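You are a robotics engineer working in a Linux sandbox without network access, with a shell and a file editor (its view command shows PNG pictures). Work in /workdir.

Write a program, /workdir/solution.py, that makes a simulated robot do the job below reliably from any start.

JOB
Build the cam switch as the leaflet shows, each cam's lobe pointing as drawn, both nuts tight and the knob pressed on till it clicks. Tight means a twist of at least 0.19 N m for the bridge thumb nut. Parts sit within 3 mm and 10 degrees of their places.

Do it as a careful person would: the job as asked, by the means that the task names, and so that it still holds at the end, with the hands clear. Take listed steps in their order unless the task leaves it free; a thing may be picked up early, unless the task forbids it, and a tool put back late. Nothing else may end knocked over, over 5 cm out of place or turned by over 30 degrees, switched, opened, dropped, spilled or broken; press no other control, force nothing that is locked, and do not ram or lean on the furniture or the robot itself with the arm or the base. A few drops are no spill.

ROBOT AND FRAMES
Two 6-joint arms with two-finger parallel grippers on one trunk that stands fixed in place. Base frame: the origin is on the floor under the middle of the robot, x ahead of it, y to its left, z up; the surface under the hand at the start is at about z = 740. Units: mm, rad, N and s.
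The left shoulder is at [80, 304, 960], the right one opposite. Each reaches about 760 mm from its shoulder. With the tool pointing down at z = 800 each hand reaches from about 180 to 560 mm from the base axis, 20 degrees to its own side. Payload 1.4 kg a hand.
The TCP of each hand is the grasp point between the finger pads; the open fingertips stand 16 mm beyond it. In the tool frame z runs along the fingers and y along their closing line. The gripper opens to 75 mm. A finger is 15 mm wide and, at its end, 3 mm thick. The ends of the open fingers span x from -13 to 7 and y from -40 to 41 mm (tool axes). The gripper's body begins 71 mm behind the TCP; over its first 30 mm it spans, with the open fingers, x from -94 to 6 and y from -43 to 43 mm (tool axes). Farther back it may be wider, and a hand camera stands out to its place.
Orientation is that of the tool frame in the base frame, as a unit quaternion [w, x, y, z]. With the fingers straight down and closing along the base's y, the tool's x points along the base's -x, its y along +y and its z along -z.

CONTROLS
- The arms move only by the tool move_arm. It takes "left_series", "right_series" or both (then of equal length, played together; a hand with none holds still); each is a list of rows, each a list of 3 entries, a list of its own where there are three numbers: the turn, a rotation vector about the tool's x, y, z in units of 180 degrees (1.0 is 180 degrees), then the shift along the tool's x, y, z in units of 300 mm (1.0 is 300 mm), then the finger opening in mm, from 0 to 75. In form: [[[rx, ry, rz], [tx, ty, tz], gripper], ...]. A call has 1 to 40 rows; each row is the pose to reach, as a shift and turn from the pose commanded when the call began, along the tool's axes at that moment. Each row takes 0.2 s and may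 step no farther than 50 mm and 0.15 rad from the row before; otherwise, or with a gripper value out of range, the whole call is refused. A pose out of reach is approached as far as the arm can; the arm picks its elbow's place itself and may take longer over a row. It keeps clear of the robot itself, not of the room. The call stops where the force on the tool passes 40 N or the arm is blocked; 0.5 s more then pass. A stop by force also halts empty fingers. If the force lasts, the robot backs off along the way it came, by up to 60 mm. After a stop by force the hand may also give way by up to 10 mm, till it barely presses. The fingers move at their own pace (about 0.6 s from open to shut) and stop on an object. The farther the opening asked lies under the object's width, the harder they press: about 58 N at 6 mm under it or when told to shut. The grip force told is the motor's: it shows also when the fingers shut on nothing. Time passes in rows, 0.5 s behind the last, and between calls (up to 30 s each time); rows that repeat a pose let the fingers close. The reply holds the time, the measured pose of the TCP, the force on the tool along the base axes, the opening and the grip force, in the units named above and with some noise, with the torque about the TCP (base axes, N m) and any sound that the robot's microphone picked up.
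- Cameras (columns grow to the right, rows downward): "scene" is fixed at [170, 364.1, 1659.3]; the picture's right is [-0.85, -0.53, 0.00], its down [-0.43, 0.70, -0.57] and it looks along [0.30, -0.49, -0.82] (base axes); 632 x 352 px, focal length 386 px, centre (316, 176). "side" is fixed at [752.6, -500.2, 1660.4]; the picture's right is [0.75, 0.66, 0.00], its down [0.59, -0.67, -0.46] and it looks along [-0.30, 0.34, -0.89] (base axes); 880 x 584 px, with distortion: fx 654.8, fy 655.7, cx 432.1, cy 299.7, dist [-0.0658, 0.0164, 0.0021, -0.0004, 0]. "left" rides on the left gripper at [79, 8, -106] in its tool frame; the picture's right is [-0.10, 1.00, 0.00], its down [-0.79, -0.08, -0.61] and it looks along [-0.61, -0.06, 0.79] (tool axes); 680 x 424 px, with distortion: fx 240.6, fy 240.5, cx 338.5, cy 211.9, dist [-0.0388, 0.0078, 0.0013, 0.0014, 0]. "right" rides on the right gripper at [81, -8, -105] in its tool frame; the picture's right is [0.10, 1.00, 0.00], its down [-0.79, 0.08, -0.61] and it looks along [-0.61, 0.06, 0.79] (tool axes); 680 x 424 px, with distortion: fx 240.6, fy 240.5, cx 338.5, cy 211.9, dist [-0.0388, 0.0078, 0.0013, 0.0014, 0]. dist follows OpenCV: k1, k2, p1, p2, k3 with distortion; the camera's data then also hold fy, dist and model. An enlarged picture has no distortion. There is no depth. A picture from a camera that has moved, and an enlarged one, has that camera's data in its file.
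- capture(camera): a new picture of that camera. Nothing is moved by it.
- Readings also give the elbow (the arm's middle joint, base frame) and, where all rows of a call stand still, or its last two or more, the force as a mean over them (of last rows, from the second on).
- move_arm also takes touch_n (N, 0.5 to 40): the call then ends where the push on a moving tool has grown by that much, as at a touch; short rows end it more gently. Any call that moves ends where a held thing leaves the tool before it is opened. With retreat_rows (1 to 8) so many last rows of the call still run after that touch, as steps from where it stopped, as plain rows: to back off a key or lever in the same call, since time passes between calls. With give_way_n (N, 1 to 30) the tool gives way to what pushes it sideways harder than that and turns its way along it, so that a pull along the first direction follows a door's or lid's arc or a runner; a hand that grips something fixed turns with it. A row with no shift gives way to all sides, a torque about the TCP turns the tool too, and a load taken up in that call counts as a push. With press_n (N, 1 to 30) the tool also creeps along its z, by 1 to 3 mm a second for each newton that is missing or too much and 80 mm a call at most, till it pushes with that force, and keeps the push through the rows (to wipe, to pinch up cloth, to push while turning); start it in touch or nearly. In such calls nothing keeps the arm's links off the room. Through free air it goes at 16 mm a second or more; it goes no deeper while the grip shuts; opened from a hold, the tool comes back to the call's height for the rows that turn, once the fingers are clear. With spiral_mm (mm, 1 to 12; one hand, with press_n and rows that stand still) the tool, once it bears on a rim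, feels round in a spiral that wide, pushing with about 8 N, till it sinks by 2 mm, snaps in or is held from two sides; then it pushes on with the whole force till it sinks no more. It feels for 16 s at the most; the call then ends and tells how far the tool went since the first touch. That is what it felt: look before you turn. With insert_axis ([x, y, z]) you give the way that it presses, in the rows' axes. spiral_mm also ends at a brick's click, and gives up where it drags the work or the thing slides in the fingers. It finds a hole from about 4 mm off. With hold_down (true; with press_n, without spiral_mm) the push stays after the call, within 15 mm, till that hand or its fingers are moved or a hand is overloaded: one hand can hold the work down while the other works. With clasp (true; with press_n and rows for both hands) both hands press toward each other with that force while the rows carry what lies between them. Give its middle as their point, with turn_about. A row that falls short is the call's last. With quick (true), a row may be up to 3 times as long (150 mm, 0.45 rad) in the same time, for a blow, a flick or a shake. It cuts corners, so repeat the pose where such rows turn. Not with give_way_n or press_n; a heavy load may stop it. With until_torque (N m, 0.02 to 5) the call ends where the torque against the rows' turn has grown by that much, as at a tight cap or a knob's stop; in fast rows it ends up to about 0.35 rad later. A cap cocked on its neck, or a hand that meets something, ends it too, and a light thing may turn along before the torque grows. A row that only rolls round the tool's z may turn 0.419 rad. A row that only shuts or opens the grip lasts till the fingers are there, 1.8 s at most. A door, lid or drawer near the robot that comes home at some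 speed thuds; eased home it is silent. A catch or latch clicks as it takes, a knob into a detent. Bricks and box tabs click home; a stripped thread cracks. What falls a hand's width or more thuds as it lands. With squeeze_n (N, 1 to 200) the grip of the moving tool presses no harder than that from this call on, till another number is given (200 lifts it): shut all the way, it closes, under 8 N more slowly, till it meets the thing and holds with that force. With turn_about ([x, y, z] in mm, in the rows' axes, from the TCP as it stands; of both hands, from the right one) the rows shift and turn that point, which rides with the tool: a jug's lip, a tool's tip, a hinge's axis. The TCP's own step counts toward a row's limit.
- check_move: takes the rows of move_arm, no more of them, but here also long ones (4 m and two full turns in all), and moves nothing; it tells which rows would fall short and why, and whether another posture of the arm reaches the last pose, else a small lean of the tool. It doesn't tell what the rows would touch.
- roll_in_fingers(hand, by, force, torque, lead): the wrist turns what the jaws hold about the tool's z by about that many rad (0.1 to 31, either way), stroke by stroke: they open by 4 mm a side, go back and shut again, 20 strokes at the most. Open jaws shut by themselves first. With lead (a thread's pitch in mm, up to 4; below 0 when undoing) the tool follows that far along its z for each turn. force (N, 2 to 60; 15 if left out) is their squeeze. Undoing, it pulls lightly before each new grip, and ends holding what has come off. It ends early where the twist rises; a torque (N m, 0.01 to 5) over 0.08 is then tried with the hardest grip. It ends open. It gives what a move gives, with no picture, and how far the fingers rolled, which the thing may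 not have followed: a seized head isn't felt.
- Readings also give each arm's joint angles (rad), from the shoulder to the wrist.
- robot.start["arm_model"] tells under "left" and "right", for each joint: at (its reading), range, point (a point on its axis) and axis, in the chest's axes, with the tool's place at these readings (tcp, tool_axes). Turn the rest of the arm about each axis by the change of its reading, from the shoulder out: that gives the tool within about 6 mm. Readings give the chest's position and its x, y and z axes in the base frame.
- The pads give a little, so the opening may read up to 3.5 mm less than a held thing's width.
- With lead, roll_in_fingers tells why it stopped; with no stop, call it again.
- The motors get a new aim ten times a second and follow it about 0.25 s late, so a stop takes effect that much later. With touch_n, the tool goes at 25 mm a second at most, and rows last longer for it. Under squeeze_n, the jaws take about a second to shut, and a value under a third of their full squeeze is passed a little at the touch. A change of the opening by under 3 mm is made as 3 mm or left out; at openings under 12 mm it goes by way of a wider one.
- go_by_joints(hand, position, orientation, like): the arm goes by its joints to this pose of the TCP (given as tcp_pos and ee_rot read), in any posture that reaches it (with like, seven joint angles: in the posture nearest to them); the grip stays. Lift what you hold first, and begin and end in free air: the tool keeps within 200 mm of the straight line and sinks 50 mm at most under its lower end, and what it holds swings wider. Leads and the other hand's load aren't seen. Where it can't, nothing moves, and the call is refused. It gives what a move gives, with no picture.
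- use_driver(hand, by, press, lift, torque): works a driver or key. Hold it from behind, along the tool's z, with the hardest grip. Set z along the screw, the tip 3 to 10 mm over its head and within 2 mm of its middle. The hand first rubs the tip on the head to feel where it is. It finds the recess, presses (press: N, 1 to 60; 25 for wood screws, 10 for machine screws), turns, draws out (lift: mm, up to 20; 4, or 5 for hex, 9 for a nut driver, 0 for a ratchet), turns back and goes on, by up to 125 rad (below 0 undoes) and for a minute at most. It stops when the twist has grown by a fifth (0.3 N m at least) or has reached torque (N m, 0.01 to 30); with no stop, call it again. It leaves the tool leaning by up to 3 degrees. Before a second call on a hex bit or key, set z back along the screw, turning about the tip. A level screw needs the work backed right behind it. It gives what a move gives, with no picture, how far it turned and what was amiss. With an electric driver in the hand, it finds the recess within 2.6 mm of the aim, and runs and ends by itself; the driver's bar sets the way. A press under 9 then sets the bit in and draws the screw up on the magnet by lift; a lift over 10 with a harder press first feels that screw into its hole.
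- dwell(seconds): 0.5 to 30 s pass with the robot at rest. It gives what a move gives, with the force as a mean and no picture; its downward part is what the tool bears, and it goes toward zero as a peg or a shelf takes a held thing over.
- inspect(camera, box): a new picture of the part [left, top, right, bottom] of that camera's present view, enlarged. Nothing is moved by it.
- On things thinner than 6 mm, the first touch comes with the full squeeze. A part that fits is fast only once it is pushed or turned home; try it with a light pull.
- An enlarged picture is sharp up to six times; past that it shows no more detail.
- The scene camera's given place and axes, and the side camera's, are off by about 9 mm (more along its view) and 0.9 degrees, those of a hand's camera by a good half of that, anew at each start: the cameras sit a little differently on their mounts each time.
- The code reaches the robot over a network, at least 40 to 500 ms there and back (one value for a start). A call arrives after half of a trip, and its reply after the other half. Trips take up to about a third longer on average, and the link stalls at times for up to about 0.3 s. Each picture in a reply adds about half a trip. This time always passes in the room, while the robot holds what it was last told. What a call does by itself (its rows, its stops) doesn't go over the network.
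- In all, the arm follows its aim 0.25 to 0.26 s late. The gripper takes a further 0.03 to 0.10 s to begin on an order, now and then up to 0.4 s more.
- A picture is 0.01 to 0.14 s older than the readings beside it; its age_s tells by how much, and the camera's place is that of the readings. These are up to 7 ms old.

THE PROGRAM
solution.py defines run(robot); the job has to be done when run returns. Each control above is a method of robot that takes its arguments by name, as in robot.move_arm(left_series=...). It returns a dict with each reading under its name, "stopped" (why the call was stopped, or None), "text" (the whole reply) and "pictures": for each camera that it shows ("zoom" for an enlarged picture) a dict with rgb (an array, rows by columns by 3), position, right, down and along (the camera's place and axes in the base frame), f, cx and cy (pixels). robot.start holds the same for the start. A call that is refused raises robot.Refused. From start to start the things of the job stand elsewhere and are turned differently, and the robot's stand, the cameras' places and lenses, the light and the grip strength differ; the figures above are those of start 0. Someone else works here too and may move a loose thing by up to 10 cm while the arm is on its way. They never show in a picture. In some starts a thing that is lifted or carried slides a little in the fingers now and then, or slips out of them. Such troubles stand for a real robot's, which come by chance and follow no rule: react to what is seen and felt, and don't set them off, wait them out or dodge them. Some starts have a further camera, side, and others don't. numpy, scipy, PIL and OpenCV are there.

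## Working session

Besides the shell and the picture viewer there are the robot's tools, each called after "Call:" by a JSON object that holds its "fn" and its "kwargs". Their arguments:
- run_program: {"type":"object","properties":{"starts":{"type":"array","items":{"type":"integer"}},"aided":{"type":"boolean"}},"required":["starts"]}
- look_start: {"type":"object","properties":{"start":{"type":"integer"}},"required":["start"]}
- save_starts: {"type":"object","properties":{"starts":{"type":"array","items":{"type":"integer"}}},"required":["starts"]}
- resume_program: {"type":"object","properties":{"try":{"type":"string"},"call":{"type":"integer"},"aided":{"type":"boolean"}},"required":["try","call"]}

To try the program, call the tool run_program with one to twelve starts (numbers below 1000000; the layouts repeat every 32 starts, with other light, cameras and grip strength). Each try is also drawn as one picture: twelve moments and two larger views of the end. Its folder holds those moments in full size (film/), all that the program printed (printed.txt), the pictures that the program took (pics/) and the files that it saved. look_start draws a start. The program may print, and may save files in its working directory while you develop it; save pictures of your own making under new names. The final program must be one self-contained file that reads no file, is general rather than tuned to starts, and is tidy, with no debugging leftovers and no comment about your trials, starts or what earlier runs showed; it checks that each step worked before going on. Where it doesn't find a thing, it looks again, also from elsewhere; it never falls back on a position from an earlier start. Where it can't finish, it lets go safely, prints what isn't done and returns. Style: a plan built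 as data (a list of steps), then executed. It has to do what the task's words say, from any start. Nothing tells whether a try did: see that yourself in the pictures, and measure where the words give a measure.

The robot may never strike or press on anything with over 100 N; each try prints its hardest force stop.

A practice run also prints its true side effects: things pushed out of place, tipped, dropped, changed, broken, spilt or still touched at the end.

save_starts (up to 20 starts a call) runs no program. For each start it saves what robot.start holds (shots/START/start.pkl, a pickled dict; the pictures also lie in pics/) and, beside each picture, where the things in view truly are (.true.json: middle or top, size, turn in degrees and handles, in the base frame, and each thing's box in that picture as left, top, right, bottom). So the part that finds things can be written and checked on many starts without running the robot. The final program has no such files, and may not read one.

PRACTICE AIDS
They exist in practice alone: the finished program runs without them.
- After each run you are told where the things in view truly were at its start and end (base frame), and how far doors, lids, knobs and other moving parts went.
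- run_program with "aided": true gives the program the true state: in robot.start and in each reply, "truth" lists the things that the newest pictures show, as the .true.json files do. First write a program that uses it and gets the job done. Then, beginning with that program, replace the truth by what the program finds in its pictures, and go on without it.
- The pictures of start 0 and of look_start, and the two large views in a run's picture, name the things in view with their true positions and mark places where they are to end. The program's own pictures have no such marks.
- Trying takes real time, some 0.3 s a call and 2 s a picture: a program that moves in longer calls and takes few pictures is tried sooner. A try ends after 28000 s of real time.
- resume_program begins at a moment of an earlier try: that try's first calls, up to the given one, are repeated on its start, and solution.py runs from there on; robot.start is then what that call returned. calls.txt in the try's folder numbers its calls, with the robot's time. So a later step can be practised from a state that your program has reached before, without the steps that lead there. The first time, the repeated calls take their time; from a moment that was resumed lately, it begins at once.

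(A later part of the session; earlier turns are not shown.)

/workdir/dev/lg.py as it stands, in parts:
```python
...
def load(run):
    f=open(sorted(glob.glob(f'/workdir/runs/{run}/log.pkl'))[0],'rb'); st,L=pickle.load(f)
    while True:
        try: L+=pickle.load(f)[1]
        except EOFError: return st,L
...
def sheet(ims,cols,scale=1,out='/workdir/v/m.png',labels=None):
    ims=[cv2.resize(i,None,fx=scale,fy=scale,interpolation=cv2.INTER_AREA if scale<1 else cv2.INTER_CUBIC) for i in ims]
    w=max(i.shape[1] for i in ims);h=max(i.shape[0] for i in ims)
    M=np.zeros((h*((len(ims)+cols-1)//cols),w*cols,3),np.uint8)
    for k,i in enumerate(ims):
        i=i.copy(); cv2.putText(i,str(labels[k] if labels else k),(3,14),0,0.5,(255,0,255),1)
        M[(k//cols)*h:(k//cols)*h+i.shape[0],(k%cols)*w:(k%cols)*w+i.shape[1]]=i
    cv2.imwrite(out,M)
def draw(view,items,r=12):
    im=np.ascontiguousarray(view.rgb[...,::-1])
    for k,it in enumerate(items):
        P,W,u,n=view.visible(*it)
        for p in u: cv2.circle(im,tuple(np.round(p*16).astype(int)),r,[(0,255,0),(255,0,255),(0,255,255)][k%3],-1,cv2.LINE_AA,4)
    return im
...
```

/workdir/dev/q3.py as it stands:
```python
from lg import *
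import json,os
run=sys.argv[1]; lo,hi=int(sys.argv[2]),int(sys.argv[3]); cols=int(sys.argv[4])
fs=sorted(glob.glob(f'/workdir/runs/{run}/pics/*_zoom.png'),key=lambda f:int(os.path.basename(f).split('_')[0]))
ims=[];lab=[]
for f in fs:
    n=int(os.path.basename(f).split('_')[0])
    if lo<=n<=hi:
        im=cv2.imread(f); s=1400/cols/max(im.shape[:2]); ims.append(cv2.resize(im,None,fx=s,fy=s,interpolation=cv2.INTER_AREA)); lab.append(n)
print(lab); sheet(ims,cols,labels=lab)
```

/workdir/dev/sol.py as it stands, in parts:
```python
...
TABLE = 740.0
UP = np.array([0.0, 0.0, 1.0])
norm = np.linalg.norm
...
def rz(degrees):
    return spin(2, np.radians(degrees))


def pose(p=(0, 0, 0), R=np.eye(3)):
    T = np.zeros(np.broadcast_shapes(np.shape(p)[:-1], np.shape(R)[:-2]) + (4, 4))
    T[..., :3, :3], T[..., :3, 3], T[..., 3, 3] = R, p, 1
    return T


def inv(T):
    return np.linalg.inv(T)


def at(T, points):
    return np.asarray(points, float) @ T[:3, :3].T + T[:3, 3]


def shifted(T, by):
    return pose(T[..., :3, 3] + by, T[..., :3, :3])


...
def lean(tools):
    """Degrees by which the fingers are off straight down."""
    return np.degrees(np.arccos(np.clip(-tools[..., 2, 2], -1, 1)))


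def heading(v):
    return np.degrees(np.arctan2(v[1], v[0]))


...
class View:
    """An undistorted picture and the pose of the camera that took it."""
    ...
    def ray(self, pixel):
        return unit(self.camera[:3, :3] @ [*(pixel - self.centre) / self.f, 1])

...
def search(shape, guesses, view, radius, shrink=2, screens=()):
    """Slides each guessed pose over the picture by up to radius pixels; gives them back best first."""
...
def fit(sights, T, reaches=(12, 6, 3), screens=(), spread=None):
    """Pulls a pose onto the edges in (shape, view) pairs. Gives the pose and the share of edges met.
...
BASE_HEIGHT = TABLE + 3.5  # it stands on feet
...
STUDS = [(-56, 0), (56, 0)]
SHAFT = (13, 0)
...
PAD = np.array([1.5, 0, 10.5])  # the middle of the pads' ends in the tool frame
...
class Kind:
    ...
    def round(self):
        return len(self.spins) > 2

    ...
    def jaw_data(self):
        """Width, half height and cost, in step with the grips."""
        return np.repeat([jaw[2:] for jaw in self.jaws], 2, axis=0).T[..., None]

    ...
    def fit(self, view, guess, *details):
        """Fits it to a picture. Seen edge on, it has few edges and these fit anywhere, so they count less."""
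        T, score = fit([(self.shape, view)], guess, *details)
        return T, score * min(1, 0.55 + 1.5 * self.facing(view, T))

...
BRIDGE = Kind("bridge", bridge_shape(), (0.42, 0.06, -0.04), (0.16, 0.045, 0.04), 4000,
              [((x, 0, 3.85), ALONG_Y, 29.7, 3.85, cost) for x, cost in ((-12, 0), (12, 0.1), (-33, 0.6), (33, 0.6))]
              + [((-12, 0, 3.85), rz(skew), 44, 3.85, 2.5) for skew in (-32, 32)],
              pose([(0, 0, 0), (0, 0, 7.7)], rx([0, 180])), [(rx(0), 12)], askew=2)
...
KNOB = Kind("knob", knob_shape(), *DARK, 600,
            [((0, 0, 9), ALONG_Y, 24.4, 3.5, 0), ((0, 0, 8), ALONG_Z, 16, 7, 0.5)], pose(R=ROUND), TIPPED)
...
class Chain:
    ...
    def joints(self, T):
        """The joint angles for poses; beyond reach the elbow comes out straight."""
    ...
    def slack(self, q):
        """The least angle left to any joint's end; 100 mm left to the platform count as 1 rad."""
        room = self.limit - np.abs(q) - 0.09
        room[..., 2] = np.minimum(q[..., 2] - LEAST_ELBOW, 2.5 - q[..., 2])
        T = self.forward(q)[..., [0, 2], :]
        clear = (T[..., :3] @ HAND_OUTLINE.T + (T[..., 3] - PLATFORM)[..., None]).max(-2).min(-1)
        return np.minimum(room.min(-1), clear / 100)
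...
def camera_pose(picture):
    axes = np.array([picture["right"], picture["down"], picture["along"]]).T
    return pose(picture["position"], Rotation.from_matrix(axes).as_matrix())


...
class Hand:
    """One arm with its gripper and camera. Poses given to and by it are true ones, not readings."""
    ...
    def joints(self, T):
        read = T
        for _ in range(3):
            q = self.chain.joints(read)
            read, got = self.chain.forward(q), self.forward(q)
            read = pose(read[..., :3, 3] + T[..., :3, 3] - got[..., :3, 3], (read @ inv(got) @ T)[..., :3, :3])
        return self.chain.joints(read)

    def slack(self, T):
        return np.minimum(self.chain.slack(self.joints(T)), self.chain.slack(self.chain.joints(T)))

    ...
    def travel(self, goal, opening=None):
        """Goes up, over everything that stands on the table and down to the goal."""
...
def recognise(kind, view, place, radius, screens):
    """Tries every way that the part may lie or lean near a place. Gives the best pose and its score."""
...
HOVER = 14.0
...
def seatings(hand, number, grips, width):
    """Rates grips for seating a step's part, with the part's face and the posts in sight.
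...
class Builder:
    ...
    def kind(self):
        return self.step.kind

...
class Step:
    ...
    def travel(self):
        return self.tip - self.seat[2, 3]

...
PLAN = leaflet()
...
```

View /workdir/v/m.png

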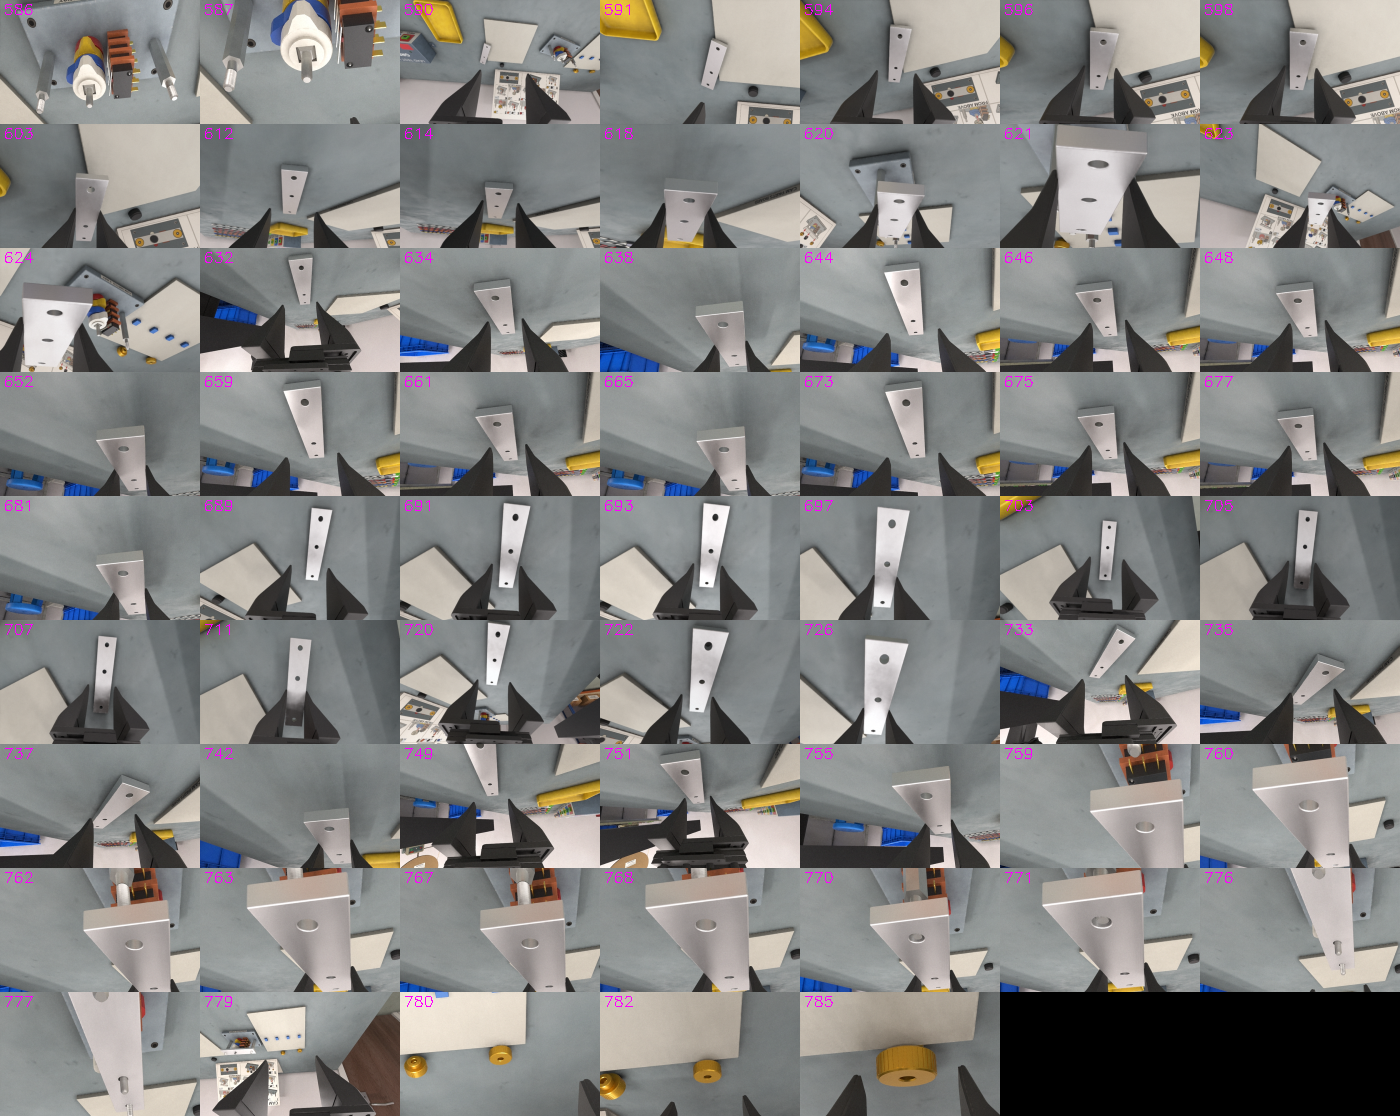

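```bash
cd /workdir/dev; python3 - <<'E'
from lg import *
import json
st=pickle.load(open('../shots/8/start.pkl','rb'))
class R0:
    def __init__(s,st): s.start=st
H=[Hand(R0(st),s) for s in('left','right')]
for n in (586,590,591,594,598,603,612,614,618,620,621,623,624,632,638,759):
    j=json.load(open(f'/workdir/runs/036_start72/pics/{n:03d}_zoom.json')); C=camera_pose(j)
    o=''
    for h in H:
        T=C@inv(h.mount); o+=f" | {h.side} {T[:3,3].round()} lean {lean(T):.0f} z {T[:3,2]} q {h.chain.joints(T)} slack {h.chain.slack(h.chain.joints(T)):.2f}"
    print(n,o)
E
sed -n 560,600p ../runs/036_start72/calls.txt | tr '\n' ';'; python3 - <<'E'
import cv2,numpy as np
ims=[cv2.imread(f'/workdir/runs/036_start72/pics/{n:03d}_zoom.png') for n in (590,618,620,621,623,624)]
ims=[cv2.copyMakeBorder(cv2.resize(i,(680,int(680*i.shape[0]/i.shape[1])))[:424],0,max(0,424-int(680*i.shape[0]/i.shape[1])),0,0,0) for i in ims]
cv2.imwrite('/workdir/v/m.png',np.vstack([np.hstack(ims[i:i+2]) for i in (0,2,4)]))
E
```

```text
586  | left [513.  83. 881.] lean 20 z [ 0.34 -0.07 -0.94] q [-0.46  0.81  1.07  0.91 -0.09 -0.14] slack 0.38 | right [514.  83. 882.] lean 20 z [ 0.34 -0.07 -0.94] q [0.71 1.27 0.24 1.41 0.27 1.18] slack -0.46
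590  | left [ 398. -151. 1007.] lean 24 z [ 0.4   0.02 -0.91] q [-0.96  1.05  0.24  1.62 -0.35 -1.13] slack -0.46 | right [ 399. -151. 1007.] lean 24 z [ 0.4   0.02 -0.91] q [0.44 0.17 1.54 1.04 0.15 0.4 ] slack 0.40
591  | left [ 398. -151. 1007.] lean 24 z [ 0.4   0.02 -0.91] q [-0.96  1.05  0.24  1.62 -0.35 -1.13] slack -0.46 | right [ 399. -150. 1007.] lean 24 z [ 0.4   0.02 -0.91] q [0.44 0.17 1.54 1.04 0.15 0.4 ] slack 0.40
594  | left [ 579. -243.  810.] lean 20 z [ 0.33  0.07 -0.94] q [-0.84  1.44  0.24  1.28 -0.3  -0.7 ] slack -0.46 | right [ 580. -243.  810.] lean 20 z [ 0.33  0.07 -0.94] q [ 0.06  0.96  1.1   0.74 -0.05  0.38] slack 0.40
598  | left [ 582. -236.  774.] lean 21 z [ 0.35  0.1  -0.93] q [-0.84  1.49  0.24  1.24 -0.33 -0.69] slack -0.46 | right [ 583. -236.  775.] lean 21 z [ 0.35  0.11 -0.93] q [ 0.06  1.01  1.16  0.61 -0.08  0.39] slack 0.44
603  | left [ 573. -245.  800.] lean 20 z [ 0.32  0.1  -0.94] q [-0.85  1.46  0.24  1.3  -0.31 -0.71] slack -0.46 | right [ 574. -245.  800.] lean 20 z [ 0.32  0.11 -0.94] q [ 0.05  0.96  1.15  0.71 -0.09  0.38] slack 0.45
612  | left [ 325. -128.  798.] lean 35 z [ 0.31 -0.48 -0.82] q [-1.01  0.71  1.69  0.13 -0.01 -0.15] slack 0.32 | right [ 326. -128.  798.] lean 35 z [ 0.31 -0.48 -0.82] q [0.76 0.45 2.06 0.75 0.6  1.85] slack 0.12
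614  | left [ 324. -125.  767.] lean 35 z [ 0.33 -0.47 -0.82] q [-1.01  0.77  1.73  0.03 -0.03 -0.15] slack 0.30 | right [ 325. -125.  768.] lean 35 z [ 0.33 -0.47 -0.82] q [0.77 0.53 2.1  0.62 0.6  1.86] slack 0.11
618  | left [ 320. -128.  800.] lean 35 z [ 0.32 -0.48 -0.82] q [-1.01  0.69  1.71  0.12 -0.01 -0.16] slack 0.27 | right [ 321. -128.  801.] lean 35 z [ 0.32 -0.48 -0.82] q [0.77 0.44 2.07 0.76 0.6  1.86] slack 0.11
620  | left [498.  20. 872.] lean 30 z [ 0.17  0.47 -0.87] q [-0.66  1.29  0.24  1.79 -0.49 -2.15] slack -0.46 | right [497.  22. 872.] lean 30 z [ 0.16  0.47 -0.87] q [ 0.58  0.88  1.01  0.82 -0.31 -0.6 ] slack 0.32
621  | left [498.  20. 872.] lean 30 z [ 0.17  0.47 -0.87] q [-0.66  1.29  0.24  1.79 -0.49 -2.15] slack -0.46 | right [497.  22. 872.] lean 30 z [ 0.16  0.47 -0.87] q [ 0.58  0.88  1.01  0.82 -0.31 -0.6 ] slack 0.32
623  | left [ 376.  -70. 1014.] lean 22 z [ 0.34  0.17 -0.92] q [-0.91  0.98  0.24  1.84 -0.38 -1.54] slack -0.46 | right [ 376.  -69. 1014.] lean 22 z [ 0.34  0.17 -0.93] q [0.64 0.28 1.37 1.11 0.06 0.17] slack 0.34
624  | left [ 375.  -70. 1013.] lean 22 z [ 0.34  0.17 -0.93] q [-0.91  0.99  0.24  1.84 -0.38 -1.54] slack -0.46 | right [ 376.  -69. 1014.] lean 22 z [ 0.34  0.17 -0.93] q [0.64 0.28 1.38 1.1  0.06 0.17] slack 0.34
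632  | left [344.  21. 793.] lean 34 z [-0.02 -0.56 -0.83] q [-0.66  0.5   2.03  0.24  0.47  0.85] slack 0.47 | right [344.  20. 794.] lean 34 z [-0.02 -0.55 -0.83] q [0.93 1.12 0.91 1.62 0.32 2.81] slack -0.84
638  | left [350.  21. 790.] lean 34 z [-0.04 -0.55 -0.83] q [-0.65  0.53  1.99  0.27  0.48  0.88] slack 0.51 | right [350.  20. 791.] lean 33 z [-0.03 -0.55 -0.83] q [0.92 1.15 0.86 1.64 0.31 2.81] slack -0.84
759  | left [544. 116. 883.] lean 41 z [-0.01 -0.65 -0.76] q [-0.22  0.92  0.93  1.12  0.69  1.39] slack 0.24 | right [544. 115. 884.] lean 41 z [-0.01 -0.65 -0.76] q [0.8  1.37 0.24 2.09 0.46 2.81] slack -0.84
560 810.8 s move_arm;561 810.9 s inspect;562 813.4 s move_arm;563 813.5 s inspect;564 815.8 s move_arm;565 817.1 s move_arm;566 819.3 s move_arm;567 819.4 s inspect;568 826.3 s move_arm;569 826.4 s inspect;570 826.5 s inspect;571 831.5 s move_arm;572 831.5 s inspect;573 842.8 s inspect;574 849.9 s move_arm;575 852.0 s move_arm;576 853.2 s move_arm;577 855.4 s move_arm;578 860.9 s move_arm;579 866.1 s move_arm;580 866.1 s inspect;581 868.5 s move_arm;582 868.6 s inspect;583 870.9 s move_arm;584 872.1 s move_arm;585 874.3 s move_arm;586 874.4 s inspect;587 878.5 s move_arm;588 880.7 s move_arm;589 881.8 s move_arm;590 884.0 s move_arm;591 887.4 s move_arm;592 887.4 s inspect;593 890.0 s move_arm;594 890.0 s inspect;595 891.1 s move_arm;596 891.2 s inspect;597 893.5 s move_arm;598 895.2 s move_arm;599 897.5 s move_arm;600 897.5 s inspect;
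```

View /workdir/v/m.png

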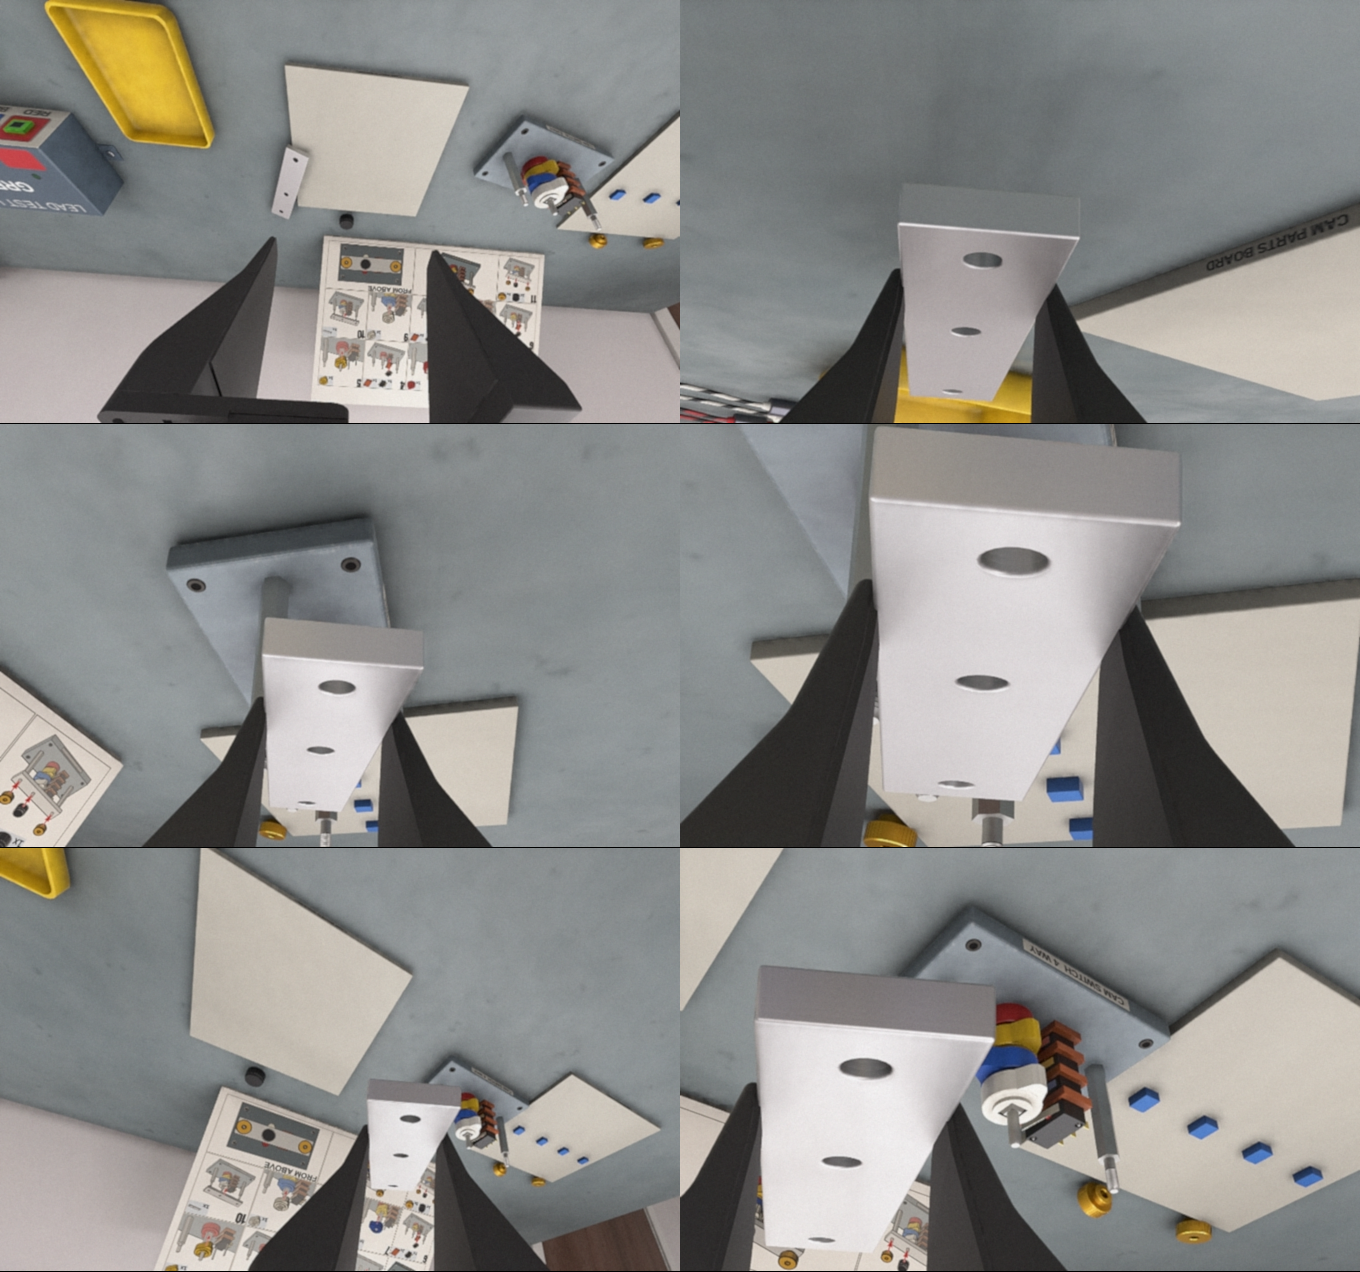

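```bash
cd /workdir/dev; cat > q4.py <<'E'
from lg import *
import json
st=pickle.load(open('../shots/8/start.pkl','rb'))
class R0:
    def __init__(s,st): s.start=st
h=Hand(R0(st),'right')
def tool(n):
    j=json.load(open(f'/workdir/runs/036_start72/pics/{n:03d}_zoom.json')); j['rgb']=cv2.imread(f'/workdir/runs/036_start72/pics/{n:03d}_zoom.png')[...,::-1]
    return camera_pose(j)@inv(h.mount),View(j,camera_pose(j))
A,_=tool(618);B,v=tool(621)
base=pose([517,92,BASE_HEIGHT],rz(-104))
# the bridge in the hand: level, along the base, taken 33 mm from its middle
best=max([BRIDGE.fit(v,T,(12,6,3,3)) for x in (-33,33) for s in (0,180) for T in search(BRIDGE.shape,[pose(at(B,PAD)-rz(-104+s+d)@[x,0,3.85],rz(-104+s+d)) for d in (-6,0,6)],v,60,3)[:2]],key=score_of)
grip=inv(best[0])@B; print(best[1],at(grip,PAD))
h.read=A; h.drift=0; h.grip=grip; h.load=BRIDGE.shape.corners
def show(poses,**k):
    for T in poses:
        P=at(T@inv(grip),[(x,y,0) for x in np.linspace(-68,68,18) for y in (-15,0,15)]); loc=at(inv(base),P)
        d=[norm(loc[:,:2]-p,axis=1) for p in (*STUDS,SHAFT)]; near=np.min(d,0)<12
        print(T[:3,3].round(),'lean',round(lean(T)),'lowest',round(P[:,2].min()),'over post',round(loc[near,2].min()-95) if near.any() else None,'slack',h.slack(T).round(2))
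h.follow=show; h.travel(B)
E
python3 q4.py; cd ..; for d in runs/035_* runs/033_*; do echo "$d: $(grep -h ' route ' $d/trace.txt | awk '{print $4}' | uniq -c | awk '{printf "%s ",$1}')"; done
```

```text
0.4148520619067811 [-37.98   0.98   5.06]
[ 321. -128.  801.] lean 35 lowest 785 over post None slack 0.11
[ 321. -128.  811.] lean 35 lowest 795 over post None slack 0.11
[ 321. -128.  821.] lean 35 lowest 805 over post None slack 0.11
[ 321. -128.  831.] lean 35 lowest 815 over post None slack 0.11
[ 321. -128.  841.] lean 35 lowest 825 over post None slack 0.11
[ 321. -128.  851.] lean 35 lowest 835 over post None slack 0.11
[ 321. -128.  861.] lean 35 lowest 845 over post None slack 0.11
[ 321. -128.  871.] lean 35 lowest 855 over post None slack 0.11
[ 321. -128.  881.] lean 35 lowest 865 over post None slack 0.11
[ 324. -117.  881.] lean 32 lowest 865 over post None slack 0.24
[ 328. -106.  881.] lean 29 lowest 862 over post None slack 0.37
[333. -96. 881.] lean 26 lowest 860 over post None slack 0.41
[338. -86. 881.] lean 23 lowest 858 over post None slack 0.42
[344. -77. 881.] lean 21 lowest 856 over post None slack 0.43
[350. -68. 881.] lean 18 lowest 855 over post None slack 0.44
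[358. -60. 881.] lean 16 lowest 854 over post None slack 0.45
[366. -52. 881.] lean 14 lowest 854 over post None slack 0.46
[375. -44. 881.] lean 12 lowest 853 over post None slack 0.48
[384. -37. 881.] lean 12 lowest 854 over post None slack 0.49
[394. -31. 881.] lean 12 lowest 854 over post None slack 0.5
[405. -24. 881.] lean 13 lowest 855 over post None slack 0.51
[417. -18. 881.] lean 14 lowest 855 over post None slack 0.52
[429. -12. 881.] lean 17 lowest 856 over post None slack 0.53
[442.  -5. 881.] lean 19 lowest 857 over post None slack 0.48
[456.   1. 881.] lean 22 lowest 858 over post None slack 0.43
[469.   8. 881.] lean 24 lowest 860 over post None slack 0.38
[483.  15. 881.] lean 27 lowest 862 over post 24 slack 0.33
[497.  22. 882.] lean 30 lowest 864 over post 27 slack 0.28
[497.  22. 872.] lean 30 lowest 854 over post 17 slack 0.32
runs/035_start59: 2 3 1 2 2 1 2 2 1 2 1 1 1 2 2 1 
runs/035_start60: 1 2 1 1 2 1 1 1 1 1 1 1 1 1 3 2 
runs/035_start61: 1 1 1 1 1 1 1 1 1 1 1 2 2 1 2 1 
runs/035_start62: 1 1 1 1 1 1 1 1 1 1 2 2 1 1 1 1 
runs/035_start63: 2 2 2 2 2 1 2 1 1 2 2 2 1 2 2 1 
runs/035_start64: 2 2 2 2 2 1 1 2 1 2 2 1 1 1 2 1 
runs/035_start65: 2 2 2 1 2 2 1 2 2 1 1 2 2 1 1 1 
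runs/035_start66: 1 1 2 1 1 1 1 1 1 1 1 1 1 1 1 1 
runs/035_start67: 1 1 3 1 2 2 1 1 2 1 2 2 2 1 1 2 
runs/035_start68: 1 2 1 1 2 2 1 2 1 1 1 1 4 2 2 1 
runs/035_start70: 1 1 1 1 1 2 1 1 2 1 1 1 1 2 2 1 
runs/035_start71: 1 1 1 1 2 2 1 2 2 1 2 2 2 1 1 2 
runs/033_start54: 1 2 1 1 1 1 1 2 1 1 2 1 1 1 3 1 
runs/033_start55: 2 2 1 1 1 2 1 1 2 1 2 2 2 1 1 1 
runs/033_start56: 1 1 2 1 1 2 1 2 2 1 2 2 3 1 1 1 
runs/033_start57: 2 1 1 1 2 1 1 2 2 1 2 1 2 2 2 1 
runs/033_start58: 1 1 1 1 1 2 1 2 2 1 2 2 2 1 1 2 
runs/033_start69: 1 1 1 1 1 2 1 1 1 1 1 2 1 1 1 2 
runs/033_start75: 1 2 2 1 1 1 1 1 1 1 1 2 2 1 2 1 
runs/033_start77: 1 1 2 1 1 3 1 1 2 1 3 2 2 1 1 2 
runs/033_start78: 1 1 1 1 1 2 1 2 2 1 2 2 3 1 2 1 
runs/033_start81: 1 1 2 1 1 1 1 2 1 1 2 1 2 1 1 1 
runs/033_start82: 1 2 1 1 2 20 1 1 2 1 2 2 4 1 2 1 
runs/033_start84: 1 2 1 1 2 1 1 1 1 1 1 1 2 1 2 1 
```

```bash
cd /workdir/dev; python3 - <<'E'
s=open('q4.py').read()
i=s.index('best=max'); j=s.index('h.read=A')
s=s[:i]+"way=rz(heading(B[:3,2])); grip=inv(pose(at(B,PAD)-way@[-33,0,3.85],way))@B; base=pose(np.r_[(B@inv(grip))[:2,3],BASE_HEIGHT],way); print(base[:3,3],heading(way[:,0]))\n"+s[j:]
open('q4.py','w').write(s)
E
python3 q4.py | tail -22; cd ..; awk '/=== step 5/,/=== step 6/' runs/033_start82/trace.txt | grep -E 'route|fetch|TROUBLE|down| grip' | cut -c1-150 | head -90
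```

```text
[ 321. -128.  871.] lean 35 lowest 854 over post None slack 0.11
[ 321. -128.  881.] lean 35 lowest 864 over post None slack 0.11
[ 324. -117.  881.] lean 32 lowest 866 over post None slack 0.24
[ 328. -106.  881.] lean 29 lowest 865 over post None slack 0.37
[333. -96. 881.] lean 26 lowest 859 over post None slack 0.41
[338. -86. 881.] lean 23 lowest 853 over post None slack 0.42
[344. -77. 881.] lean 21 lowest 848 over post None slack 0.43
[350. -68. 881.] lean 18 lowest 844 over post None slack 0.44
[358. -60. 881.] lean 16 lowest 840 over post None slack 0.45
[366. -52. 881.] lean 14 lowest 837 over post None slack 0.46
[375. -44. 881.] lean 12 lowest 836 over post None slack 0.48
[384. -37. 881.] lean 12 lowest 835 over post None slack 0.49
[394. -31. 881.] lean 12 lowest 835 over post -3 slack 0.5
[405. -24. 881.] lean 13 lowest 836 over post -2 slack 0.51
[417. -18. 881.] lean 14 lowest 838 over post 4 slack 0.52
[429. -12. 881.] lean 17 lowest 841 over post 13 slack 0.53
[442.  -5. 881.] lean 19 lowest 845 over post 8 slack 0.48
[456.   1. 881.] lean 22 lowest 850 over post 14 slack 0.43
[469.   8. 881.] lean 24 lowest 856 over post 20 slack 0.38
[483.  15. 881.] lean 27 lowest 862 over post 24 slack 0.33
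[497.  22. 882.] lean 30 lowest 869 over post 30 slack 0.28
[497.  22. 872.] lean 30 lowest 859 over post 20 slack 0.32
[317 515] fetch yellow cam right [ inf 4.86] [ 674.88 -362.75  737.35] 0.76 42.06 46.0
[325 530]  grip 0.66 28.2 [ 0.87 -0.34  0.38] [ 0.08 -0.24 -0.15]
[325 530] route 5 right 4.46 33.01 4.26
[329 542] down [ 0.07  0.51 -3.14]
[331 546] fetch yellow cam right [3.93 1.93] [346.8    3.11 740.  ] 0.0 24.0 46.0
[339 561]  grip 0.67 28.5 [ 0.32  0.24 -0.07] [ 0.02  0.12 -0.12]
[339 561] route 5 right inf 0.0 3.93
[341 572] down [-1.94 -0.48  0.67]
[343 575] fetch yellow cam right [3.93 1.93] [ 345.   -173.59  740.  ] 0.0 24.0 46.0
[351 588]  grip 0.67 28.5 [-0.14  0.07  0.79] [-0.25  0.31 -1.04]
[351 588] route 5 right inf 0.0 3.93
[353 595] down [-2.21 -0.47 -0.19]
[355 599] fetch yellow cam right [4.24 2.9 ] [ 345.   -173.59  740.  ] 0.0 24.0 46.0
[363 611]  grip 0.67 28.5 [-0.48 -0.18  0.14] [-0.11  0.21 -0.88]
[363 611] route 5 right inf 0.0 3.93
[365 618] down [-2.16  0.23  0.77]
[367 621] fetch yellow cam right [4.38 3.88] [ 345.   -173.59  740.  ] 0.0 24.0 46.0
[377 638]  grip 0.68 28.5 [-0.57 -0.09  0.19] [ 0.09  0.24 -0.98]
[377 638] route 5 right inf 0.0 3.93
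[379 644] down [-1.84  0.13  0.84]
[381 648] fetch yellow cam right [4.38 3.93] [ 345.   -173.59  740.  ] 0.0 12.0 53.2
[389 663]  grip 0.71 35.5 [-0.02 -0.39  0.14] [-0.35  0.07  0.3 ]
[389 663] route 5 right inf 0.0 3.93
[391 669] down [-1.68 -0.25 -0.05]
[393 673] fetch yellow cam right [4.38 3.93] [ 345.   -173.59  740.  ] 0.0 24.0 53.2
[401 687]  grip 0.75 35.5 [-0.17 -0.   -0.12] [ 0.14  0.16 -0.  ]
[401 687] route 5 right inf 0.0 3.93
[403 693] down [-2.17 -1.3   5.08]
[405 697] fetch yellow cam right [4.38 3.93] [ 345.   -173.59  740.  ] 0.0 24.0 46.0
[413 713]  grip 0.75 28.5 [-0.5  -0.04  0.13] [-0.11  0.08 -0.11]
[413 713] route 5 right inf 0.0 3.93
[417 722] down [-1.51 -0.92 -1.68]
[419 726] fetch yellow cam right [4.38 3.93] [ 345.   -173.59  740.  ] 0.0 12.0 46.0
[427 740]  grip 0.74 28.5 [-0.25  0.11 -0.12] [ 0.06 -0.04 -0.3 ]
[427 740] route 5 right inf 0.0 3.93
[429 747] down [-0.01  0.07  3.35]
[431 750] fetch yellow cam right [4.38 3.93] [ 345.   -173.59  740.  ] 0.0 12.0 46.0
[441 771]  grip 0.75 28.5 [-0.83  0.06  0.17] [ 0.03  0.52 -0.52]
[441 771] route 5 right inf 0.0 3.93
[443 777] down [-1.95 -0.24 -1.89]
[445 781] fetch yellow cam left [4.38 4.41] [ 345.   -173.59  740.  ] 0.0 30.0 46.0
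[456 804]  grip 0.67 28.5 [ 0.34 -0.12  0.16] [-0.3  -0.03  0.27]
[456 804] route 5 left inf 0.0 4.17
[458 810] down [ 0.48 -1.42  2.86]
[460 814] fetch yellow cam right [4.75 4.41] [ 345.   -173.59  740.  ] 0.0 24.0 46.0
[469 834]  grip 0.74 28.5 [-0.1   0.12 -0.11] [-0.01  0.06  0.39]
[469 834] route 5 right inf 0.0 3.93
[471 841] down [-1.02  0.68  6.51]
[473 844] fetch yellow cam right [4.75 4.41] [ 345.   -173.59  740.  ] 0.0 24.0 46.0
[483 862]  grip 0.77 28.5 [-0.36  0.01 -0.29] [ 0.12  0.26 -0.53]
[483 862] route 5 right inf 0.0 3.93
[485 868] down [ 2.05 -0.7   3.51]
[487 872] fetch yellow cam right [4.75 4.41] [ 345.   -173.59  740.  ] 0.0 24.0 46.0
[495 891]  grip 0.79 28.5 [-0.62 -0.13 -0.01] [ 0.04 -0.34 -0.81]
[495 891] route 5 right inf 0.0 3.93
[497 897] down [ 0.29 -0.65  0.21]
[499 900] fetch yellow cam right [4.75 4.47] [ 345.   -173.59  740.  ] 0.0 12.0 46.0
[507 918]  grip 0.79 28.5 [ 0.2  -0.17 -0.28] [-0.47  0.08  0.05]
[507 918] route 5 right inf 0.0 3.93
[509 924] down [-2.22 -0.92 -0.33]
[511 927] fetch yellow cam right [4.75 4.47] [ 345.   -173.59  740.  ] 0.0 12.0 46.0
[519 942]  grip 0.8 28.5 [ 0.02  0.23 -0.34] [ 0.27 -0.05 -0.65]
[519 942] route 5 right inf 0.0 3.93
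[523 952] down [-1.   -0.36 -0.21]
[525 955] fetch yellow cam left [4.75 4.76] [ 345.   -173.59  740.  ] 0.0 18.0 53.2
[535 981]  grip 0.72 35.5 [-0.    0.31 -0.59] [-0.22 -0.26 -0.04]
[535 981] route 5 left inf 0.0 3.93
[539 991] down [ 0.91 -1.83  0.95]
[541 995] fetch yellow cam right [3.93 1.93] [346.8   -3.11 740.  ] 0.0 24.0 46.0
[550 1016]  grip 0.67 28.5 [0.42 0.2  0.33] [-0.09  0.05 -0.43]
[550 1016] route 5 right inf 0.0 3.93
[552 1024] down [-1.3   0.01  0.68]
[554 1027] fetch yellow cam right [5.02 4.76] [ 345.   -173.59  740.  ] 0.0 18.0 53.2
[562 1042]  grip 0.69 35.8 [-0.04  0.11  0.28] [-0.04 -0.01  0.64]
[562 1042] route 5 right inf 0.0 3.93
[564 1049] down [-0.72 -0.36 -1.24]
[566 1052] fetch yellow cam right [5.09 4.78] [ 345.   -173.59  740.  ] 0.0 24.0 46.0
[574 1066]  grip 0.68 28.8 [-0.35 -0.1   0.46] [ 0.02  0.3  -0.  ]
[574 1066] route 5 right 1.56 18.82 3.93
[577 1073]  grip 0.71 28.8 [ 0.23  0.19 -0.24] [ 1.34 -1.21 -0.05]
[580 1076]  grip 0.67 28.8 [-0.21 -0.11  0.02] [-0.41  0.74  0.09]
[583 1080]  grip 0.68 28.8 [-0.05 -0.02  0.22] [-0.47  0.8   0.07]
```

```bash
cd /workdir/dev; cat > q5.py <<'E'
from lg import *
run=sys.argv[1]; ns=[int(x) for x in sys.argv[2:]]
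st,L=load(run)
class R0:
    def __init__(s,st): s.start=st
def state_at(n):
    S=[e for e in L if e[1]=='note' and 'state' in e[2] and e[3]['n']>n][0][2]['state']
    hands=[Hand(R0(st),s) for s in('left','right')]
    for h,s in zip(hands,S['hands']): vars(h).update(s)
    return S['number'],hands
def why(hand,number,grip,width):
    step=PLAN[number]; out=[]
    for sp in step.kind.spins[:2]:
        T=step.seat@sp@grip
        sl=[float(hand.slack(hand.base@shifted(T,UP*z))) for z in (0,step.travel+2*HOVER)]
        c,d=seatings(hand,number,(sp@grip)[None],width)
        out.append(f"pad {at(grip,PAD)} z {grip[:3,2]} lean {lean(hand.base@T):.0f} slack {np.round(sl,3)} q {hand.joints(hand.base@shifted(T,UP*(step.travel+2*HOVER)))} cost {c.min():.2f} drop {d[0,0]:.1f} most {step.most_drop:.1f}")
    return '\n     '.join(out)
if __name__=='__main__':
  for n in ns:
    number,hands=state_at(n); h=[h for h in hands if h.grip is not None][0]; kind=PLAN[number].kind
    print(n,h.side,why(h,number,h.grip,h.width+2))
    G=kind.grips; i=np.unravel_index(((G[...,:3,:3]*h.grip[:3,:3]).sum((-1,-2))-0.02*norm((G@[*PAD,1])[...,:3]-at(h.grip,PAD),axis=-1)).argmax(),G.shape[:2])
    print('  nominal',i,why(h,number,G[i],kind.jaw_data[0][i[0],0]))
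E
python3 q5.py 033_start82 339 351 389 413 456 574
```

```text
339 right pad [1.03 0.4  7.03] z [-0.36 -0.17 -0.92] lean 23 slack [0.3  0.02] q [ 0.43  1.01  0.71  1.07 -0.06 -0.28] cost inf drop 0.0 most 40.0
  nominal (np.int64(7), np.int64(26)) pad [0. 0. 6.] z [-0.37 -0.17 -0.91] lean 24 slack [0.33 0.06] q [ 0.43  0.99  0.76  1.04 -0.07 -0.27] cost 1.80 drop 24.2 most 40.0
351 right pad [ 0.07 -0.03  6.5 ] z [-0.36 -0.17 -0.92] lean 23 slack [0.3  0.01] q [ 0.43  1.02  0.71  1.07 -0.06 -0.29] cost inf drop 0.0 most 40.0
  nominal (np.int64(7), np.int64(26)) pad [0. 0. 6.] z [-0.37 -0.17 -0.91] lean 24 slack [0.33 0.06] q [ 0.43  0.99  0.76  1.04 -0.07 -0.27] cost 1.80 drop 24.2 most 40.0
389 right pad [3.59 0.61 6.96] z [-0.   -0.19 -0.98] lean 11 slack [-0.46 -0.46] q [ 0.45  1.26  0.24  1.64 -0.17 -1.39] cost inf drop 0.0 most 40.0
  nominal (np.int64(1), np.int64(28)) pad [3.6 0.  6. ] z [-0.   -0.21 -0.98] lean 12 slack [-0.46 -0.46] q [ 0.45  1.26  0.24  1.64 -0.19 -1.4 ] cost inf drop 0.0 most 40.0
413 right pad [ 0.07 -0.    7.61] z [ 0.41  0.   -0.91] lean 24 slack [-1.07 -1.07] q [ 0.41  1.31  0.24  2.06 -0.08 -3.04] cost inf drop 0.0 most 40.0
  nominal (np.int64(2), np.int64(26)) pad [0. 0. 6.] z [ 0.41  0.   -0.91] lean 24 slack [-1.06 -1.06] q [ 0.41  1.31  0.24  2.05 -0.08 -3.03] cost inf drop 0.0 most 40.0
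456 left pad [-1.09  0.52  8.13] z [-0.54  0.27 -0.79] lean 38 slack [ 0.13 -0.18] q [-0.7   1.1   0.61  0.82 -0.24 -0.34] cost inf drop 0.0 most 40.0
  nominal (np.int64(5), np.int64(24)) pad [0. 0. 6.] z [-0.53  0.25 -0.81] lean 36 slack [ 0.05 -0.46] q [-0.7   1.17  0.46  0.92 -0.24 -0.35] cost inf drop 0.0 most 40.0
574 right pad [-0.32 -0.39  7.83] z [-0.36 -0.16 -0.92] lean 23 slack [0.32 0.04] q [ 0.44  1.    0.73  1.06 -0.05 -0.42] cost 1.56 drop 18.8 most 40.0
  nominal (np.int64(7), np.int64(26)) pad [0. 0. 6.] z [-0.37 -0.17 -0.91] lean 24 slack [0.33 0.06] q [ 0.43  0.99  0.76  1.04 -0.07 -0.27] cost 1.80 drop 24.2 most 40.0
```

```bash
cd /workdir/dev; ls ../runs/036_start86/pics/*_zoom.png | sed 's/.*pics.//;s/_zoom.png//' | sort -n | tail -75 | tr '\n' ' '; python3 q3.py 036_start86 1040 1125 7
```

```text
925 933 935 937 941 948 950 953 958 962 963 965 966 969 970 972 973 977 978 980 981 1005 1006 1027 1028 1050 1051 1062 1063 1069 1070 1072 1073 1074 1075 1077 1079 1081 1082 1083 1084 1086 1088 1090 1091 1092 1093 1095 1097 1099 1100 1101 1103 1105 1107 1108 1109 1111 1113 1116 1121 1123 1124 1126 1127 1129 1130 1132 1133 1137 1138 1140 1141 1150 1151 [1050, 1051, 1062, 1063, 1069, 1070, 1072, 1073, 1074, 1075, 1077, 1079, 1081, 1082, 1083, 1084, 1086, 1088, 1090, 1091, 1092, 1093, 1095, 1097, 1099, 1100, 1101, 1103, 1105, 1107, 1108, 1109, 1111, 1113, 1116, 1121, 1123, 1124]
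```

View /workdir/v/m.png

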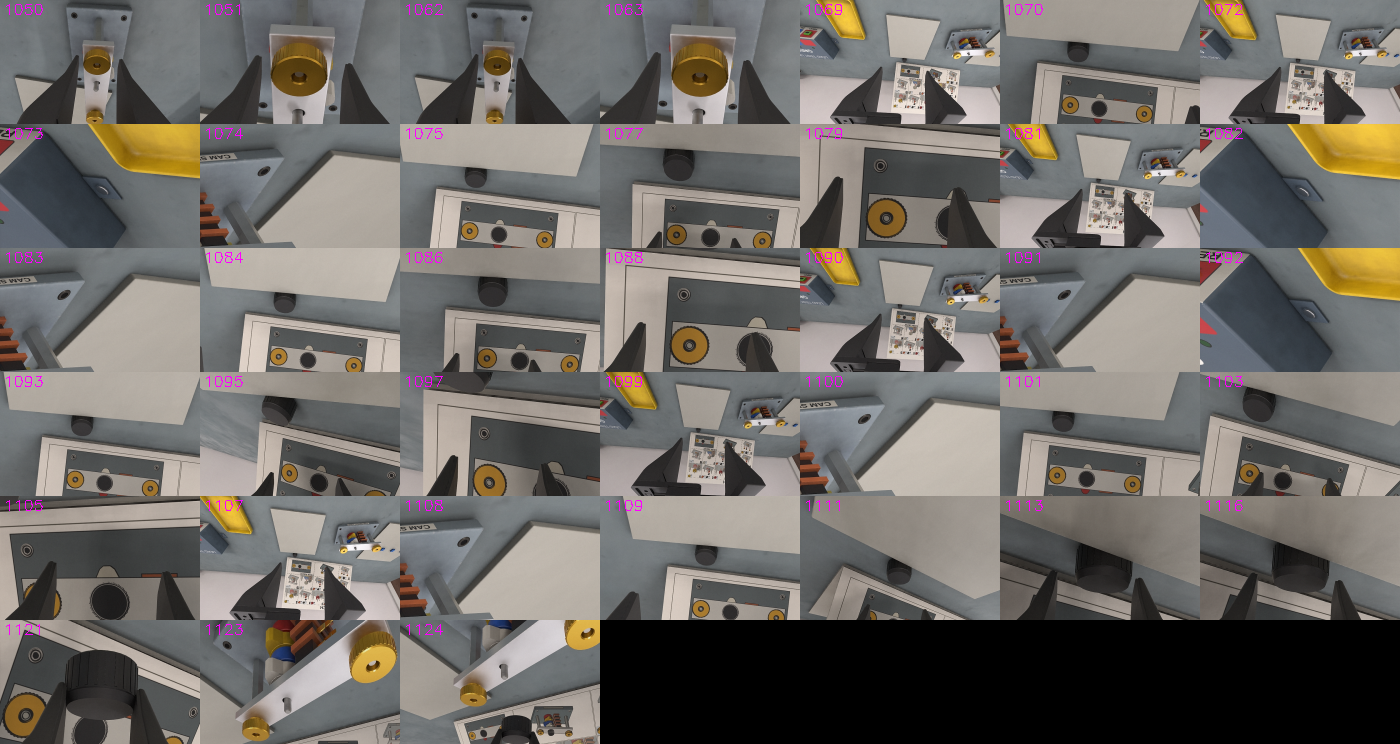

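```bash
cd /workdir/dev; cat > q6.py <<'E'
from lg import *
import json
def view(run,n):
    f=f'/workdir/runs/{run}/pics/{n:03d}_zoom'; j=json.load(open(f+'.json')); j['rgb']=cv2.imread(f+'.png')[...,::-1]
    return View(j,camera_pose(j))
if __name__=='__main__':
  ims=[]
  for n in (1070,1075,1077,1084,1086,1093,1095,1101,1103,1109,1111,1113):
    v=view('036_start86',n); eye=v.camera[:3,3]; r=v.ray(v.size/2); place=eye+r*(TABLE+13-eye[2])/r[2]
    T,s=recognise(KNOB,v,place,6+KNOB.radius/2 if n not in (1077,1086,1095,1103,1111) else 22,[])
    print(n,'eye',eye.round(),'place',place.round(),'found',at(T,KNOB.middle).round(),'axis',T[:3,2],round(s,2),v.size,v.centre,v.f)
    im=draw(v,[(KNOB.shape,T)],24); cv2.drawMarker(im,tuple((v.size//2).tolist()),(0,0,255)); ims.append(cv2.resize(im,(460,287)))
  sheet(ims,3)
E
python3 q6.py
```

```text
1070 eye [ 293. -317. 1075.] place [ 638. -281.  753.] found [ 633. -281.  759.] axis [ 0.67 -0.07  0.74] 0.45 [680 423] [294.1 483.1] 1429.3
1075 eye [ 294. -285. 1073.] place [ 634. -279.  753.] found [ 627. -283.  763.] axis [ 0.67 -0.06  0.74] 0.45 [680 423] [375.2 481.9] 1425.8
1077 eye [ 536. -288.  866.] place [ 663. -286.  753.] found [ 673. -299.  751.] axis [ 0.61 -0.06  0.79] 0.51 [680 423] [341.  444.8] 614.6
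1084 eye [ 297. -284. 1075.] place [ 632. -290.  753.] found [ 645. -296.  759.] axis [ 0.66 -0.07  0.75] 0.59 [680 423] [412.1 522. ] 1420.8
1086 eye [ 529. -300.  869.] place [ 661. -296.  753.] found [ 652. -303.  740.] axis [-0.03  0.01 -1.  ] 0.43 [680 423] [334.3 437.4] 623.3
1093 eye [ 296. -295. 1075.] place [ 634. -285.  753.] found [ 645. -298.  759.] axis [ 0.66 -0.06  0.75] 0.59 [680 423] [365.9 504. ] 1424.2
1095 eye [ 553. -213.  815.] place [ 669. -293.  753.] found [ 654. -312.  747.] axis [ 0.47 -0.05  0.88] 0.47 [680 423] [369.6 412.3] 559.4
1101 eye [ 296. -282. 1075.] place [ 639. -266.  753.] found [ 630. -255.  764.] axis [ 0.67 -0.06  0.74] 0.47 [680 423] [348.2 491. ] 1425.8
1103 eye [ 542. -282.  859.] place [ 662. -268.  753.] found [ 660. -257.  753.] axis [ 0.64 -0.06  0.77] 0.44 [680 423] [334.9 413.2] 567.1
1109 eye [ 295. -266. 1074.] place [ 627. -312.  753.] found [ 633. -307.  740.] axis [ 0.05 -0.01  1.  ] 0.72 [680 423] [539.6 517.7] 1417.4
1111 eye [ 536. -376.  845.] place [ 624. -318.  753.] found [ 633. -315.  760.] axis [-0.51 -0.44  0.74] 0.4 [680 423] [337.4 435.5] 535.1
1113 eye [ 538. -375.  809.] place [ 631. -316.  753.] found [ 633. -313.  758.] axis [ 0.55 -0.02  0.84] 0.44 [680 423] [346.8 390.1] 1125.1
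```

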